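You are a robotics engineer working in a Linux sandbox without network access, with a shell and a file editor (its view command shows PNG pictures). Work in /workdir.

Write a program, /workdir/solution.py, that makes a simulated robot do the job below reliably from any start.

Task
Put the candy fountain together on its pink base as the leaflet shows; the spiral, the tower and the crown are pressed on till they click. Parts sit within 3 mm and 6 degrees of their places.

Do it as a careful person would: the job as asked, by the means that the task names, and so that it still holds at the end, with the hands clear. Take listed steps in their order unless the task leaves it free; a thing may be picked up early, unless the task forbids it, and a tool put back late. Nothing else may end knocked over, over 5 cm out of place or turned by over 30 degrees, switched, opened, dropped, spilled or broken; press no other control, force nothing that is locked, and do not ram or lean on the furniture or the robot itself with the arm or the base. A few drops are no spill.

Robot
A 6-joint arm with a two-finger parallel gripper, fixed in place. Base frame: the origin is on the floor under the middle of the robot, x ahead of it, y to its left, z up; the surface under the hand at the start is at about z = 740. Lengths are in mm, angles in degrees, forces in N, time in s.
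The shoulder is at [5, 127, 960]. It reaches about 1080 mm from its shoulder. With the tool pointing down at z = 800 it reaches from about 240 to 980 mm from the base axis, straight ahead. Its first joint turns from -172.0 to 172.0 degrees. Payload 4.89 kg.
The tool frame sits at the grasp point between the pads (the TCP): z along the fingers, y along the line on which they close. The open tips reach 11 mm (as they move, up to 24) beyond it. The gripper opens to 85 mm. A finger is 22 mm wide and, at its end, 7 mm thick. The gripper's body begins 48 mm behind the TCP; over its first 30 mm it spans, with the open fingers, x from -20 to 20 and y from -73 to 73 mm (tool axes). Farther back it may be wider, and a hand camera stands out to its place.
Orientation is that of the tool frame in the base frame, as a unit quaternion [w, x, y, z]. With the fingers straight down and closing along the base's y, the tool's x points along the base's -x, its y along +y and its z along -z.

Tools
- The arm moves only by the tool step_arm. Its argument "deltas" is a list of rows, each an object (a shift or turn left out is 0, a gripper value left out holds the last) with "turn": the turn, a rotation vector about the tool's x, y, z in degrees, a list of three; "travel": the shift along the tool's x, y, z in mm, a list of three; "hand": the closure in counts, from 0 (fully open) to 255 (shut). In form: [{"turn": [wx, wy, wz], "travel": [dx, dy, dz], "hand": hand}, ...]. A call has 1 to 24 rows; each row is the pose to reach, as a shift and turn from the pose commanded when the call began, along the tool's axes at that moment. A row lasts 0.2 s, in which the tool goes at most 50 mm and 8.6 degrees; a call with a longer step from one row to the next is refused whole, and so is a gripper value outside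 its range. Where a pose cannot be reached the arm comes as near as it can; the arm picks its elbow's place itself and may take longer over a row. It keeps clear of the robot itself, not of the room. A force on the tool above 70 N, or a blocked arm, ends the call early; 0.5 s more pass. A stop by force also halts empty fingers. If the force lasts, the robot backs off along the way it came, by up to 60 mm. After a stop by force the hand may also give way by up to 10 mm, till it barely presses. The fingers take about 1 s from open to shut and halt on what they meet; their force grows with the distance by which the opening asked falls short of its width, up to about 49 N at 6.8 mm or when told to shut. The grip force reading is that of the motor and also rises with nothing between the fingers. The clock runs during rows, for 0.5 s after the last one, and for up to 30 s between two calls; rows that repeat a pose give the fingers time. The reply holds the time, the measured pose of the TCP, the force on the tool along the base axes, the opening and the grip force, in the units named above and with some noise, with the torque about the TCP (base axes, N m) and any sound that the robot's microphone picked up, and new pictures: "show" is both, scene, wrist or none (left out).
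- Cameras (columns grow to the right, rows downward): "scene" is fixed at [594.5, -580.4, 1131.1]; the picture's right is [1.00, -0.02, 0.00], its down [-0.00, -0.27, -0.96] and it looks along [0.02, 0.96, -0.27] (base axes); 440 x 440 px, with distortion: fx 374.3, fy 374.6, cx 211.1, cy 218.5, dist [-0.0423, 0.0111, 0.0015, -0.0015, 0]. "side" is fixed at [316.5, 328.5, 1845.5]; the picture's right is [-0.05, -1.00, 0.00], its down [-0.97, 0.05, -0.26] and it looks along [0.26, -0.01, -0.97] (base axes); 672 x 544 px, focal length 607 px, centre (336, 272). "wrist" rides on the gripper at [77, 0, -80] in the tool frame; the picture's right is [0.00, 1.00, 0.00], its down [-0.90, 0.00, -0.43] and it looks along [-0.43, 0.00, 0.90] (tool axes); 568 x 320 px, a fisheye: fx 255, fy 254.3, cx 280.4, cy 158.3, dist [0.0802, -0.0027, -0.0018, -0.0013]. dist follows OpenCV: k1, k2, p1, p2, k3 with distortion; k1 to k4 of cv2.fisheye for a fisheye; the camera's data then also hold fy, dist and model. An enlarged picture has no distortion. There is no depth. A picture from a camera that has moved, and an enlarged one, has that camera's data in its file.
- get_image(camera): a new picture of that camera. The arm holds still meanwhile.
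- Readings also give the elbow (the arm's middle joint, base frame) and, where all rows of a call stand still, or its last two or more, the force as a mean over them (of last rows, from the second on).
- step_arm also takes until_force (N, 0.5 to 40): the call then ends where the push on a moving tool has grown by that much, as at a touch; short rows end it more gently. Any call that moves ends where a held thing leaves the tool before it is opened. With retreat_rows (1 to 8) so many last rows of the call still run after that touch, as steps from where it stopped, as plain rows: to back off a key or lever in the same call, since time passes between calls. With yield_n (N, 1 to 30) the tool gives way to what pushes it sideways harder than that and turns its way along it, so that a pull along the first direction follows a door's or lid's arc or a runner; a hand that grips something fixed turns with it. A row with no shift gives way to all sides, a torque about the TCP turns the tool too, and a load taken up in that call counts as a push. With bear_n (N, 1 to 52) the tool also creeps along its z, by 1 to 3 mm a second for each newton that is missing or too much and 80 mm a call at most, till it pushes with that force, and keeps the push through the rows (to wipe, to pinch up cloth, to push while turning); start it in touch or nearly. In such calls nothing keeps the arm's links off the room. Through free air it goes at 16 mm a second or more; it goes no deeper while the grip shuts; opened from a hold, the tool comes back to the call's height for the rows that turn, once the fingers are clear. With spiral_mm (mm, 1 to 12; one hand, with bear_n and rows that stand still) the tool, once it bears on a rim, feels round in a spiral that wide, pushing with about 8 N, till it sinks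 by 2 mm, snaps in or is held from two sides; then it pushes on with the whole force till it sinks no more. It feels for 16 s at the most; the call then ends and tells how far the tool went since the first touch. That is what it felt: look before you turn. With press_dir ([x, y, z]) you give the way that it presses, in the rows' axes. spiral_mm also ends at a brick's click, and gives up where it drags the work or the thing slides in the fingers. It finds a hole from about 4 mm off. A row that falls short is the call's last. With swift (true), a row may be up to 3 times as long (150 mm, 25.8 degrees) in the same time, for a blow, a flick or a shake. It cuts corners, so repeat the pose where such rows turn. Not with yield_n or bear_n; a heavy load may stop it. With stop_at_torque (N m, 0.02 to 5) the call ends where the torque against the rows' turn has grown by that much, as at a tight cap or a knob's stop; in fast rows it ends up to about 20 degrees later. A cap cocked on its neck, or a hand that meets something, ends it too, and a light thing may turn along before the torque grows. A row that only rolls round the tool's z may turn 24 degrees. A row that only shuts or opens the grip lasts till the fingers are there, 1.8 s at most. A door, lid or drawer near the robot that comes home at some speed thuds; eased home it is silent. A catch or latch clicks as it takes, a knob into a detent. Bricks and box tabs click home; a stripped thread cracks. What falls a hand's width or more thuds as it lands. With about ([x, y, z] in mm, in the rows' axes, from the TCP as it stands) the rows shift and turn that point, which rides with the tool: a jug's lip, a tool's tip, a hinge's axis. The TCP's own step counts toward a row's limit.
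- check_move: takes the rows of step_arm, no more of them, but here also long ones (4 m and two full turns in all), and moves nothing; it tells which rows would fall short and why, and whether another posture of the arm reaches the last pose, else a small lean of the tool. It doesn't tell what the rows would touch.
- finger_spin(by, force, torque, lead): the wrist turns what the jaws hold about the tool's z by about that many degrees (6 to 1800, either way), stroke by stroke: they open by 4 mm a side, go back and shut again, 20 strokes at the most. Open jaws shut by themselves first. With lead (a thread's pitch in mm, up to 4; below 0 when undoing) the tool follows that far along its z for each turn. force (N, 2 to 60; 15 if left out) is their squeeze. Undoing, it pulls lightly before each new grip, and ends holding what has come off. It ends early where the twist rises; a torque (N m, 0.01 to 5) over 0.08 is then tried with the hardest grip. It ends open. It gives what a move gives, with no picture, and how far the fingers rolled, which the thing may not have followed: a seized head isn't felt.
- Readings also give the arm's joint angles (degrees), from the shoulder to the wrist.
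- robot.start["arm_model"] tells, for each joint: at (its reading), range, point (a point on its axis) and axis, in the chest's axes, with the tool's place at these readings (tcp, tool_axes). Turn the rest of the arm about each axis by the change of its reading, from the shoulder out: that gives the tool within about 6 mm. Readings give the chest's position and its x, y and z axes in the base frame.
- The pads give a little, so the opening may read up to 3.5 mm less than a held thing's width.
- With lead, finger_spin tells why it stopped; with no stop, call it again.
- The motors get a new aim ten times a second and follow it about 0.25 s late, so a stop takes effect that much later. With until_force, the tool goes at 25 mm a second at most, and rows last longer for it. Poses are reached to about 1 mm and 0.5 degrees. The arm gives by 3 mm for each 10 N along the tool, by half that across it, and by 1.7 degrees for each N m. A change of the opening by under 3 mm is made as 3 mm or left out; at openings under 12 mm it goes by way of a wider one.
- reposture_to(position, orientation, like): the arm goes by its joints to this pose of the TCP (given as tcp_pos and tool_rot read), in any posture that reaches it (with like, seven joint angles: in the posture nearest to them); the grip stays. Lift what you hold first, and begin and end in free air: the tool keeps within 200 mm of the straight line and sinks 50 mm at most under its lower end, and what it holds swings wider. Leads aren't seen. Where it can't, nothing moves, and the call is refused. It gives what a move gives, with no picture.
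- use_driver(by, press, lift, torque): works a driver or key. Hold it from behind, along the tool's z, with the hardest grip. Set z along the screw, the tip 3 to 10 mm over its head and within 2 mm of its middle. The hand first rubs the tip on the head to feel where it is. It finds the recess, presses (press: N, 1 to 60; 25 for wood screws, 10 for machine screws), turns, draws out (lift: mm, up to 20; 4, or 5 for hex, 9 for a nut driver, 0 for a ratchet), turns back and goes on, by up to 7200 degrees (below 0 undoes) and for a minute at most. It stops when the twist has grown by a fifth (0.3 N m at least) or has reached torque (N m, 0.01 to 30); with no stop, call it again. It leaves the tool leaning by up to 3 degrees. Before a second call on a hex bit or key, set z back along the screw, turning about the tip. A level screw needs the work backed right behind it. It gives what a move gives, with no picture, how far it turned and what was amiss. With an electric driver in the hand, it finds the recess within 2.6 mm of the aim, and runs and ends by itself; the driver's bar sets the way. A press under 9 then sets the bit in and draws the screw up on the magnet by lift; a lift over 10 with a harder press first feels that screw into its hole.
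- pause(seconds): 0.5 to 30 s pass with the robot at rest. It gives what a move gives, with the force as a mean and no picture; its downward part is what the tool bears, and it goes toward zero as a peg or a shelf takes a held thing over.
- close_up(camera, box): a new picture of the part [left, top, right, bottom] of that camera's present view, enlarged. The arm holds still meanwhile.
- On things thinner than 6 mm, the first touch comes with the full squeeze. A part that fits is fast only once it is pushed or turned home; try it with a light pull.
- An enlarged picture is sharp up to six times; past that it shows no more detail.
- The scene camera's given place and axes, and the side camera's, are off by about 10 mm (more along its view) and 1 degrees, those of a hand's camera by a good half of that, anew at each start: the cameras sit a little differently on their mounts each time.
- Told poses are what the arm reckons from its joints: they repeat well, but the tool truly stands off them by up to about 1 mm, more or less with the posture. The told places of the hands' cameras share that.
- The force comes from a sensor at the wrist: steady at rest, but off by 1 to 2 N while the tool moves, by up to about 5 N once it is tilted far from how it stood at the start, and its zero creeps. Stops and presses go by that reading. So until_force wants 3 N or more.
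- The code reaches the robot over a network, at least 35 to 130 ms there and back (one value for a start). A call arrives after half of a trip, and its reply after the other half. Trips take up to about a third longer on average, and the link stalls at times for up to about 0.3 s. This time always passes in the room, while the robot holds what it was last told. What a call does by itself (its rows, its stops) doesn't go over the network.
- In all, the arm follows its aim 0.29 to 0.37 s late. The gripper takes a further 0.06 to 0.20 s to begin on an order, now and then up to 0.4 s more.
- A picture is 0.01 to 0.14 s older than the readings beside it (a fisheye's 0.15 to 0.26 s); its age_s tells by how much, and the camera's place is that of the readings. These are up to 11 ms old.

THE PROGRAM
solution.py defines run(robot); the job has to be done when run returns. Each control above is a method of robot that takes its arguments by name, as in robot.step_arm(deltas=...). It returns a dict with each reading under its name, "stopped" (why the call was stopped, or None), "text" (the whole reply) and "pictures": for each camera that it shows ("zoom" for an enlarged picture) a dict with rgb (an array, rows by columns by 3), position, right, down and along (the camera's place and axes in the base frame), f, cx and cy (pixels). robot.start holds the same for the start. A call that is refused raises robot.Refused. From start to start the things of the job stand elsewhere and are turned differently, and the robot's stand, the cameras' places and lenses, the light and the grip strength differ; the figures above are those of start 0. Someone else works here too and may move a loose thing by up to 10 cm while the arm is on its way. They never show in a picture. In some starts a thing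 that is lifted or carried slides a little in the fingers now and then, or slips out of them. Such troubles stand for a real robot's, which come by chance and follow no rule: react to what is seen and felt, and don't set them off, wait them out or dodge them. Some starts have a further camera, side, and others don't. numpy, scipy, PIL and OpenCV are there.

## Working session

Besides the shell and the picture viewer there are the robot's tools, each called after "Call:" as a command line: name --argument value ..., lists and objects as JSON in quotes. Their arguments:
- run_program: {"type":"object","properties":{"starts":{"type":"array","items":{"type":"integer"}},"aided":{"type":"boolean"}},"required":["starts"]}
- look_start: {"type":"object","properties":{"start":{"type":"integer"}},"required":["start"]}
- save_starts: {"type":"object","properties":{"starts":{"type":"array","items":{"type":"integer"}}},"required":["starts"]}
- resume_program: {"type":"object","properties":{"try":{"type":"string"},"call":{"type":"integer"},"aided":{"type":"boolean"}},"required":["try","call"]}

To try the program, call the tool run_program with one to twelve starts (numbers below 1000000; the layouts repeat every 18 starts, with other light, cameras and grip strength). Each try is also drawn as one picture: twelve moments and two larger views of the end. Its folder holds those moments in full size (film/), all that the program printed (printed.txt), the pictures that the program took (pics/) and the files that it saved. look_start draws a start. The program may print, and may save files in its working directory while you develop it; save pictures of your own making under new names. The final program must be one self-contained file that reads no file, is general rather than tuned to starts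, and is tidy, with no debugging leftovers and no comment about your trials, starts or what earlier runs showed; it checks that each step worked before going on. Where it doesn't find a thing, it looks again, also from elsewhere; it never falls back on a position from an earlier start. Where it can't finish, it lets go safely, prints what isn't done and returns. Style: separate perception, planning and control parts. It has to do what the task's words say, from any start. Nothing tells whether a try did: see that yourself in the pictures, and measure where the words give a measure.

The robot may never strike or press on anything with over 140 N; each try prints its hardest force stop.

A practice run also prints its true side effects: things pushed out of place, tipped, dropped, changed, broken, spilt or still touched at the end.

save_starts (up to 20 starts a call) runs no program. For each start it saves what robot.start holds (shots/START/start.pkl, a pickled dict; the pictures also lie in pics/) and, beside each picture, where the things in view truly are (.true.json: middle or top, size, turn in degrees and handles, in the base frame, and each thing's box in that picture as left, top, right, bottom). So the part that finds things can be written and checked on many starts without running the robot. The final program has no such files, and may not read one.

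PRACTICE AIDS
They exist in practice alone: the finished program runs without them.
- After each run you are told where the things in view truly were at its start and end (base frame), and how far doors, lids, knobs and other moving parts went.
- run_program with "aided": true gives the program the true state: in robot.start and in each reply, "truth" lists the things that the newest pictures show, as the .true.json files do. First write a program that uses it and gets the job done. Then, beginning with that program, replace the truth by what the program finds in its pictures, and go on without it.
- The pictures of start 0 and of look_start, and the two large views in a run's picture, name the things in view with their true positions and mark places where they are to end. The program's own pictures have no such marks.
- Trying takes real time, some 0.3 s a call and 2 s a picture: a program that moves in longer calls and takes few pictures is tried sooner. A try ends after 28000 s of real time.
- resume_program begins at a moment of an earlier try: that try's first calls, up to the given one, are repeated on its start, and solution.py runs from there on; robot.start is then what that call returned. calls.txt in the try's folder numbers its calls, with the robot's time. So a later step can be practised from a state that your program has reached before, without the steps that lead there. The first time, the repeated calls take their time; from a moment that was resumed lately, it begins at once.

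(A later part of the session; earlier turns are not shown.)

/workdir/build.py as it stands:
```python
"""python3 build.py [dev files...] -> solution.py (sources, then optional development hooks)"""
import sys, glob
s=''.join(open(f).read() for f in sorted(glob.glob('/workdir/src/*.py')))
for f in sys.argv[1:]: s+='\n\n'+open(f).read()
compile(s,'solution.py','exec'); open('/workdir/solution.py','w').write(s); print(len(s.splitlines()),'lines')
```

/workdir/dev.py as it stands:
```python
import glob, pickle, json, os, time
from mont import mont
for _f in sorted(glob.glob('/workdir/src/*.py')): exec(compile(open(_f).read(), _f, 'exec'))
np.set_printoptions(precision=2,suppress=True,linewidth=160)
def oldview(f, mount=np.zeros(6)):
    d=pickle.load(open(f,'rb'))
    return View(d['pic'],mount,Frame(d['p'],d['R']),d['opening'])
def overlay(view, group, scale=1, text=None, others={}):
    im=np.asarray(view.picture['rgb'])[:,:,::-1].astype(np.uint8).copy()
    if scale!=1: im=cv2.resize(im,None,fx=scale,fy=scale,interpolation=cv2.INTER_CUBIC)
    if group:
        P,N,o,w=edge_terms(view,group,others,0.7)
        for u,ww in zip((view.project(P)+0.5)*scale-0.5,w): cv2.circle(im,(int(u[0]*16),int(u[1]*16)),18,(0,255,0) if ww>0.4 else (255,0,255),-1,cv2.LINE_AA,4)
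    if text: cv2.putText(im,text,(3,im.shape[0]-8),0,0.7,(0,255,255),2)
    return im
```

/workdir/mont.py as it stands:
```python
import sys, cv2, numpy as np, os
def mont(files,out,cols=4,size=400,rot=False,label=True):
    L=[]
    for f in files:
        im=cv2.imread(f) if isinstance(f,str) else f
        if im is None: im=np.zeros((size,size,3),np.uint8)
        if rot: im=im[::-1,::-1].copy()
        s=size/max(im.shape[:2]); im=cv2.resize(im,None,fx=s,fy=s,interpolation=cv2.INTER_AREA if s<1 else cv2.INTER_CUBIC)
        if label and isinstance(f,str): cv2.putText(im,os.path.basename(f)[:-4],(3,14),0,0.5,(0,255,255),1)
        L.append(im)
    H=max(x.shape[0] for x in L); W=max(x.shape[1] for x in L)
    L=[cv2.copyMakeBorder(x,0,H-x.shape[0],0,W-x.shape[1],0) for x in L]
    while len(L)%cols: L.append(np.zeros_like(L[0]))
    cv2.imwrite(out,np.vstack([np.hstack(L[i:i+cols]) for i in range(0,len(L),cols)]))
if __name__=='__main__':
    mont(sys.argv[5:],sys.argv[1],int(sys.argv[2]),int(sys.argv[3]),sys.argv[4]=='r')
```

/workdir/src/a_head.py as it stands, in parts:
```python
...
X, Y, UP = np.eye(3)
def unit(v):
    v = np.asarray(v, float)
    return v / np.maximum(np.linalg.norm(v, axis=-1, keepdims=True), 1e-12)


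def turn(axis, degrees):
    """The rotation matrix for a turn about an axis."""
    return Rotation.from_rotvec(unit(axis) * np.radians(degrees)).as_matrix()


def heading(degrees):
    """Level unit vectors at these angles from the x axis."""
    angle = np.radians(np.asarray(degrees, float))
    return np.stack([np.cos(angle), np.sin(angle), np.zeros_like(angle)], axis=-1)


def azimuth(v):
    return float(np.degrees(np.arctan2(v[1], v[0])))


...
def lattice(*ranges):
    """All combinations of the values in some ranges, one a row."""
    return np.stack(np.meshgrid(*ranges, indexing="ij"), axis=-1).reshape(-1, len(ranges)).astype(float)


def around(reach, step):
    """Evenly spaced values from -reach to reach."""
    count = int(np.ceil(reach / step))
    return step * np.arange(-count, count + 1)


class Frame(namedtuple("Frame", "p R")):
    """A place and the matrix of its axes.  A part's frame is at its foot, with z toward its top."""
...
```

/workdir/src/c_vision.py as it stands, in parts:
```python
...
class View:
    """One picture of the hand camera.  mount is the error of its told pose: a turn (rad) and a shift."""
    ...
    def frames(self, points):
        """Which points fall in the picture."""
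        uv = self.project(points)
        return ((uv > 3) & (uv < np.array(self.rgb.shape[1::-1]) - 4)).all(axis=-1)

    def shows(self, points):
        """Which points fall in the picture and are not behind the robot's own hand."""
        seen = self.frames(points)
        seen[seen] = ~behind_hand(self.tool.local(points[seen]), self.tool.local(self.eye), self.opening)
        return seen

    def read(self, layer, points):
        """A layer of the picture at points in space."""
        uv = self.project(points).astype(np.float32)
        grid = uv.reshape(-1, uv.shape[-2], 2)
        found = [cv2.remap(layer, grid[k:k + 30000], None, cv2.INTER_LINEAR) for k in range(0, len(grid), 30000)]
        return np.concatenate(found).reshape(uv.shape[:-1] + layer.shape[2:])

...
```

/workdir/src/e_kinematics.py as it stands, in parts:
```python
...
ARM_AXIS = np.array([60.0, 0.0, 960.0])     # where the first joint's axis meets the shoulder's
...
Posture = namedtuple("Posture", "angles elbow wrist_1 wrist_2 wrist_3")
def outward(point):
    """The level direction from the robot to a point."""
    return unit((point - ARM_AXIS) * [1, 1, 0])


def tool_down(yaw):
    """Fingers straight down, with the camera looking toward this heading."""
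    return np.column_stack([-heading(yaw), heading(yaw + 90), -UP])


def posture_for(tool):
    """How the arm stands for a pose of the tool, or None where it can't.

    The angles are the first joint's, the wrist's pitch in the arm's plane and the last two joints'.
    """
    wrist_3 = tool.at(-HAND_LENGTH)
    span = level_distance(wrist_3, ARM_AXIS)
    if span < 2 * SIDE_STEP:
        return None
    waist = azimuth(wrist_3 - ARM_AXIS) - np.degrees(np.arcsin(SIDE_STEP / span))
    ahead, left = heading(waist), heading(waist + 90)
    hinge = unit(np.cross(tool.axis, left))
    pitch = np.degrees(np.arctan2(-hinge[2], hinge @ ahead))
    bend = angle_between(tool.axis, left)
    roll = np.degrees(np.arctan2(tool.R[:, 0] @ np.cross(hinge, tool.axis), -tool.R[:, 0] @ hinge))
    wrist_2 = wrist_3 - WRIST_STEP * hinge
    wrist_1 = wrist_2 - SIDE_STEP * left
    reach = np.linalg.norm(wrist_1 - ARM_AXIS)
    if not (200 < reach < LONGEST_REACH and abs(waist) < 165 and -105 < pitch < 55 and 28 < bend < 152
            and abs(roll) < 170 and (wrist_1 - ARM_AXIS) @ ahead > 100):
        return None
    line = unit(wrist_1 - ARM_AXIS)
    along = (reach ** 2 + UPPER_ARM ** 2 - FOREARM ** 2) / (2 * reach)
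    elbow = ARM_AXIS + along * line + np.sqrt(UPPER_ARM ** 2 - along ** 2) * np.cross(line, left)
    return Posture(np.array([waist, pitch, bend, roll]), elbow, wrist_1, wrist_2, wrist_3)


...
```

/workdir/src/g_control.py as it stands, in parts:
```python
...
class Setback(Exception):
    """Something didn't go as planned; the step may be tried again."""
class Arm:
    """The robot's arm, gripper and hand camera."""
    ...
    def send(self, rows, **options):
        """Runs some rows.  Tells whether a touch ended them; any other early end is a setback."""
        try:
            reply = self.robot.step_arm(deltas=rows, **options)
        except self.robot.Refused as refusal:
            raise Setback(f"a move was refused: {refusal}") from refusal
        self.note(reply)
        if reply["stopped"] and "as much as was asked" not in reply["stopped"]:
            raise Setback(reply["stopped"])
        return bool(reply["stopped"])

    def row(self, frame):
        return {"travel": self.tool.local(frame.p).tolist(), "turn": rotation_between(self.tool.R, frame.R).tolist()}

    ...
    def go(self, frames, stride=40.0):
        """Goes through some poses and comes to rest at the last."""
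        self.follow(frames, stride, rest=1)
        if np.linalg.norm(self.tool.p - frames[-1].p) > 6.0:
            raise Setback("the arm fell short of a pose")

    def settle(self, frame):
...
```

Call:
run_program --starts '[22]' --aided true

```text
start 22: the program ran to its end; ended at 3 s after 3 calls; force stops 0; side effects: none; picture: runs/016_start22/film.png
truly, at the start (base frame, mm): fountain base middle [442.0, 394.0, 787.0], turned -165.0 degrees; fountain basin middle [385.0, 605.0, 758.0], turned -45.0 degrees; spindle seal middle [555.0, 676.0, 744.0], turned -149.0 degrees; large tier middle [757.0, 380.0, 756.0], turned -66.0 degrees; medium tier middle [560.0, 267.0, 754.0], turned -140.0 degrees; small tier middle [853.0, 280.0, 753.0], turned 137.0 degrees; spiral guide middle [640.0, 192.0, 748.0], turned -106.0 degrees; spiral feeder middle [222.0, 643.0, 808.0], turned -67.0 degrees; fountain tower middle [278.0, 788.0, 765.0], turned -107.0 degrees; fountain crown middle [621.0, 526.0, 756.0], turned -28.0 degrees
truly, at the end (base frame, mm): fountain base middle [442.0, 394.0, 787.0], turned -165.0 degrees; fountain basin middle [385.0, 605.0, 758.0], turned -45.0 degrees; spindle seal middle [555.0, 676.0, 744.0], turned -149.0 degrees; large tier middle [757.0, 380.0, 756.0], turned -66.0 degrees; medium tier middle [560.0, 267.0, 754.0], turned -140.0 degrees; small tier middle [853.0, 280.0, 753.0], turned 137.0 degrees; spiral guide middle [640.0, 192.0, 748.0], turned -106.0 degrees; spiral feeder middle [222.0, 643.0, 808.0], turned -67.0 degrees; fountain tower middle [278.0, 788.0, 765.0], turned -107.0 degrees; fountain crown middle [621.0, 526.0, 756.0], turned -28.0 degrees
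[  10.7  433.9 1101.4] [78.6, -10.2, 0.0, 105.3, 95.2, 90.1, 78.7] [0.001, 0.0, 1.0, 0.001]
time_s: 2.8
tcp_pos: [10.9, 433.7, 1111.3]
tool_rot: [0.005, -0.485, 0.873, 0.051]
wrist_force: [-0.6, 0.1, -0.6]
ft_torque: [0.03, -0.08, 0.0]
opening: 85.3
grip_force: 0.0
joint angles: [76.5, -13.6, 0.0, 107.8, 98.9, 86.5, 18.5]
elbow: [29.9, -95.1, 1373.0]
out of reach, approached as far as the arm can: row 10 (row 10: the arm would meet the robot's body; short by 1.0 mm and 6.0 degrees)
joints allow a turn about the tool's z of: [150.0, -190.0]
chest position: [0.1, -0.1, 959.9]
chest axes: [[1.0, 0.0, 0.0], [0.0, 1.0, 0.0], [0.0, 0.0, 1.0]]
a move was refused: row 1 steps farther than a row can; nothing moved
```

```bash
cd /workdir && cat > x_pano.py <<'E'
import pickle
def run(robot):
    arm=Arm(robot); out=[]; shown=0
    az=azimuth(outward(arm.tool.p))
    for daz in (0,-50):
      for z in (780,950,1130):
        line=[]
        for r in (330,380,430,480):
            s=''
            for yaw,pitch in ((0,0),(-30,0),(-70,0),(50,0),(120,0),(-30,-12),(0,-30),(0,25)):
                f=Frame(np.r_[(ARM_AXIS+r*heading(az+daz))[:2],z],tool_down(az+daz+yaw)@turn(Y,pitch))
                mid=Frame(np.r_[(ARM_AXIS+600*heading(az+daz))[:2],1000],tool_down(az+daz))
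                t=robot.check_move(deltas=[arm.row(Frame(mid.p,arm.tool.R)),arm.row(mid),arm.row(f)])['text']
                ok='row 3' not in t
                if shown<3 and (not ok or shown==0): print(r,z,yaw,pitch,t); shown+=1
                P=posture_for(f)
                s+=('.' if ok else 'B' if 'body' in t else 'x') if P else ('-' if ok else '_')
            line.append(s)
        print(daz,z,line)
E
python3 build.py x_pano.py
```

```text
646 lines
```

Call:
run_program --starts '[22]' --aided true

```text
start 22: the program ran to its end; ended at 11 s after 193 calls; force stops 0; side effects: none; picture: runs/017_start22/film.png
truly, at the start (base frame, mm): fountain base middle [442.0, 394.0, 787.0], turned -165.0 degrees; fountain basin middle [385.0, 605.0, 758.0], turned -45.0 degrees; spindle seal middle [555.0, 676.0, 744.0], turned -149.0 degrees; large tier middle [757.0, 380.0, 756.0], turned -66.0 degrees; medium tier middle [560.0, 267.0, 754.0], turned -140.0 degrees; small tier middle [853.0, 280.0, 753.0], turned 137.0 degrees; spiral guide middle [640.0, 192.0, 748.0], turned -106.0 degrees; spiral feeder middle [222.0, 643.0, 808.0], turned -67.0 degrees; fountain tower middle [278.0, 788.0, 765.0], turned -107.0 degrees; fountain crown middle [621.0, 526.0, 756.0], turned -28.0 degrees
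truly, at the end (base frame, mm): fountain base middle [442.0, 394.0, 787.0], turned -165.0 degrees; fountain basin middle [385.0, 605.0, 758.0], turned -45.0 degrees; spindle seal middle [555.0, 676.0, 744.0], turned -149.0 degrees; large tier middle [757.0, 380.0, 756.0], turned -66.0 degrees; medium tier middle [560.0, 267.0, 754.0], turned -140.0 degrees; small tier middle [853.0, 280.0, 753.0], turned 137.0 degrees; spiral guide middle [640.0, 192.0, 748.0], turned -106.0 degrees; spiral feeder middle [222.0, 643.0, 808.0], turned -67.0 degrees; fountain tower middle [278.0, 788.0, 765.0], turned -107.0 degrees; fountain crown middle [621.0, 526.0, 756.0], turned -28.0 degrees
330 780 0 0 every row is in reach
330 780 120 0 would fall short: row 3 (row 3: joint 6 at its end (1 is at the shoulder); short by 62.0 mm and 43.0 degrees; another posture of the arm reaches the last pose)
330 780 0 -30 would fall short: row 3 (row 3: the arm would meet the robot's body; short by 61.0 mm and 6.0 degrees; another posture of the arm reaches the last pose)
0 780 ['....x-_.', '....x._.', '....x.-.', '....x...']
0 950 ['BBBBxB_.', '....xB_.', '....x...', '....x...']
0 1130 ['BBBBBB_.', 'BBBBxB_.', '....xBB.', '....x.B.']
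-50 780 ['.....-_.', '......_.', '......-.', '........']
-50 950 ['......-.', '......-.', '........', '........']
-50 1130 ['......-.', '......-.', '........', '........']
```

```bash
cd /workdir && python3 - <<'E'
s=open('src/e_kinematics.py').read()
s=s.replace("""    return Posture(np.array([waist, pitch, bend, roll]), elbow, wrist_1, wrist_2, wrist_3)
""","""    if (elbow - ARM_AXIS) @ ahead < -np.interp(abs(waist), [30, 65], [210, 80]):
        return None     # the upper arm would lean back against the robot's body
    return Posture(np.array([waist, pitch, bend, roll]), elbow, wrist_1, wrist_2, wrist_3)
""")
open('src/e_kinematics.py','w').write(s)
s=open('src/g_control.py').read()
s=s.replace("""            raise Setback(reply["stopped"])
""","""            raise Setback(reply["stopped"])
        if "out of reach" in reply["text"]:
            raise Setback("the arm fell short of a pose")
""").replace("""        if np.linalg.norm(self.tool.p - frames[-1].p) > 6.0:
            raise Setback("the arm fell short of a pose")
""","")
open('src/g_control.py','w').write(s)
E
cat > src/d_finding.py <<'E'


# ======================================================================================
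# Perception: the table and what stands on it
# ======================================================================================

TABLE_HEIGHT = 740.0    # as told; it is measured more closely at the fountain's base


def tints(rgb):
    """Colour apart from brightness: the logarithms of red and of blue over green."""
    levels = np.log(rgb + 8.0)
    return levels[..., [0, 2]] - levels[..., 1:2]


class Palette:
    """Tells the colours of the things from that of the wooden table, in the light that there is."""

    def __init__(self, views):
        rgb = np.vstack([view.rgb[::3, ::3].reshape(-1, 3) for view in views])
        rgb = rgb[(rgb.min(axis=1) > 25) & (rgb.max(axis=1) < 245)]
        tint = tints(rgb)
        warmth = tint @ [1.0, -1.0]
        warm = warmth > np.percentile(warmth, [10, 92]).mean()
        self.wood, self.grey = np.median(tint[warm], axis=0), np.median(tint[~warm], axis=0)
        self.level = float(np.median(rgb[warm]))

    def masks(self, view):
        """For each colour, where a view has it."""
        tint, span = tints(view.rgb) - self.wood, self.grey - self.wood
        greyness = tint @ span / (span @ span)
        redness = tint @ [span[1], -span[0]] / (span @ span)
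        wood = (greyness < 0.5) & (redness < 0.35)
        brightness = view.rgb.mean(axis=2)
        level = np.median(brightness[wood]) if wood.mean() > 0.1 else self.level
        return {"wood": wood, "red": (redness > 0.5) & (greyness < 0), "pale": ~wood & (brightness > 0.7 * level),
                "metal": ~wood & (brightness > 0.5 * level), "black": (greyness > 0.3) & (brightness < level)}


class Block(namedtuple("Block", "normals offsets")):
    """A convex obstacle: what lies behind all of its faces."""

    def distance(self, points):
        return (points @ self.normals.T - self.offsets).max(axis=1)


def sides_of(cells, tolerance):
    """The sides of the convex outline of some points: their middles, outward normals and lengths."""
    hull = cv2.convexHull(cells[:, :2].astype(np.float32))
    rough = cv2.approxPolyDP(hull, tolerance, True)
    corners = (rough if len(rough) > 2 else cv2.boxPoints(cv2.minAreaRect(hull))).reshape(-1, 2).astype(float)
    corners = np.column_stack([corners, np.full(len(corners), cells[0, 2])])
    runs = np.roll(corners, -1, axis=0) - corners
    middles, normals = corners + runs / 2, unit(np.cross(runs, UP))
    normals *= np.sign(((middles - corners.mean(axis=0)) * normals).sum(axis=1, keepdims=True))
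    return middles, normals, np.linalg.norm(runs, axis=1)


class TableMap:
    """A grid on the table's plane that notes where the bare wood was seen."""
    CELL, EXTENT = 5.0, 1400.0

    def __init__(self, palette):
        self.palette = palette
        steps = around(self.EXTENT, self.CELL)
        self.cells = (lattice(steps, steps, [TABLE_HEIGHT]) + ARM_AXIS * [1, 1, 0]).reshape(len(steps), -1, 3)
        self.blur = np.full(self.cells.shape[:2], np.inf)       # of the sharpest view of each cell
        self.covered = np.zeros(self.blur.shape, bool)          # that view showed something else than wood
        self.bare = np.zeros(self.blur.shape, bool)             # some view showed wood

    def add(self, view):
        rays = self.cells - view.eye
        blur = (rays ** 2).sum(axis=2) / np.abs(rays[..., 2]) / view.picture["f"]
        seen = blur < 12.0
        seen[seen] = view.shows(self.cells[seen])
        if not seen.any():
            return
        wood = np.zeros(seen.shape, bool)
        layer = self.palette.masks(view)["wood"].astype(np.float32)
        wood[seen] = view.read(layer, self.cells[seen][:, None])[:, 0] > 0.5
        sharper = seen & (blur < self.blur)
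        self.blur[sharper], self.covered[sharper] = blur[sharper], ~wood[sharper]
        self.bare |= wood

    def outline(self):
        """The cells of the table's top, with all that stands on it."""
        labels, _ = ndimage.label(ndimage.binary_opening(self.bare, iterations=3))
        wood = labels == np.bincount(labels[labels > 0]).argmax()
        top = np.zeros(wood.shape, np.uint8)
        cv2.fillConvexPoly(top, cv2.convexHull(cv2.findNonZero(wood.astype(np.uint8))), 1)
        return top > 0

    def patches(self, mask, smallest):
        """The cells of each connected patch of a mask that has at least this area."""
        labels, count = ndimage.label(mask)
        areas = np.bincount(labels.ravel()) * self.CELL ** 2
        return [self.cells[labels == k] for k in range(1, count + 1) if areas[k] >= smallest]

    def walls(self):
        """A wall is taken to stand at each long side of the table that faces away from the robot."""
        middles, normals, lengths = sides_of(self.cells[self.outline()], 25.0)
        return [Block(-normal[None], np.array([-normal @ middle]))
                for middle, normal, length in zip(middles, normals, lengths)
                if length > 300 and normal @ (middle - ARM_AXIS) > 100]

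    def hidden(self):
        """The patches on the table where no view showed wood."""
        inner = ndimage.binary_erosion(self.outline(), iterations=3)
        return self.patches(ndimage.binary_opening(inner & ~self.bare & np.isfinite(self.blur), iterations=2), 300)

    def blobs(self):
        """The patches on the table where something seems to stand."""
        return self.patches(ndimage.binary_erosion(self.outline(), iterations=3) & self.covered, 100)
E
cat > t7.py <<'E'
from dev import *
def mapimg(M,extra=None):
    im=np.zeros(M.blur.shape+(3,),np.uint8); im[np.isfinite(M.blur)]=60; im[M.bare]=(40,90,140); o=M.outline(); im[o&M.covered]=(200,200,200); im[o&M.covered&~M.bare]=(255,255,255)
    for w in M.walls(): im[np.abs(w.distance(M.cells.reshape(-1,3))).reshape(o.shape)<4]=(0,0,255)
    if extra: extra(im)
    cv2.circle(im,(280,280),5,(0,255,0),-1)
    return im[::-1,::-1].copy()
if __name__=='__main__':
  ims=[]
  for f in sorted(glob.glob('runs/015_start*/pano.pkl')):
    t=time.time()
    V=[View(p,np.zeros(6),Frame(*fr),o) for p,fr,o in pickle.load(open(f,'rb'))]
    pal=Palette(V); M=TableMap(pal)
    for v in V: M.add(v)
    print(f,pal.wood,pal.grey,round(pal.level),len(M.blobs()),len(M.hidden()),round(time.time()-t,2))
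    ims.append(mapimg(M)[:400,:400])
  mont(ims,'view/a.png',4,480)
E
python3 t7.py
```

```text
runs/015_start18/pano.pkl [ 0.28 -0.33] [ 0.03 -0.03] 95 12 8 0.31
runs/015_start19/pano.pkl [ 0.27 -0.34] [ 0.04 -0.04] 122 19 15 0.3
runs/015_start20/pano.pkl [ 0.3  -0.33] [ 0.05 -0.03] 96 10 10 0.26
runs/015_start21/pano.pkl [ 0.34 -0.38] [ 0.09 -0.09] 85 13 12 0.27
runs/015_start23/pano.pkl [ 0.24 -0.29] [-0.01  0.01] 104 11 6 0.28
runs/015_start24/pano.pkl [ 0.26 -0.35] [ 0.02 -0.05] 112 11 8 0.29
runs/015_start25/pano.pkl [ 0.28 -0.39] [ 0.06 -0.08] 136 18 12 0.29
runs/015_start26/pano.pkl [ 0.3  -0.36] [ 0.07 -0.07] 127 16 14 0.29
```

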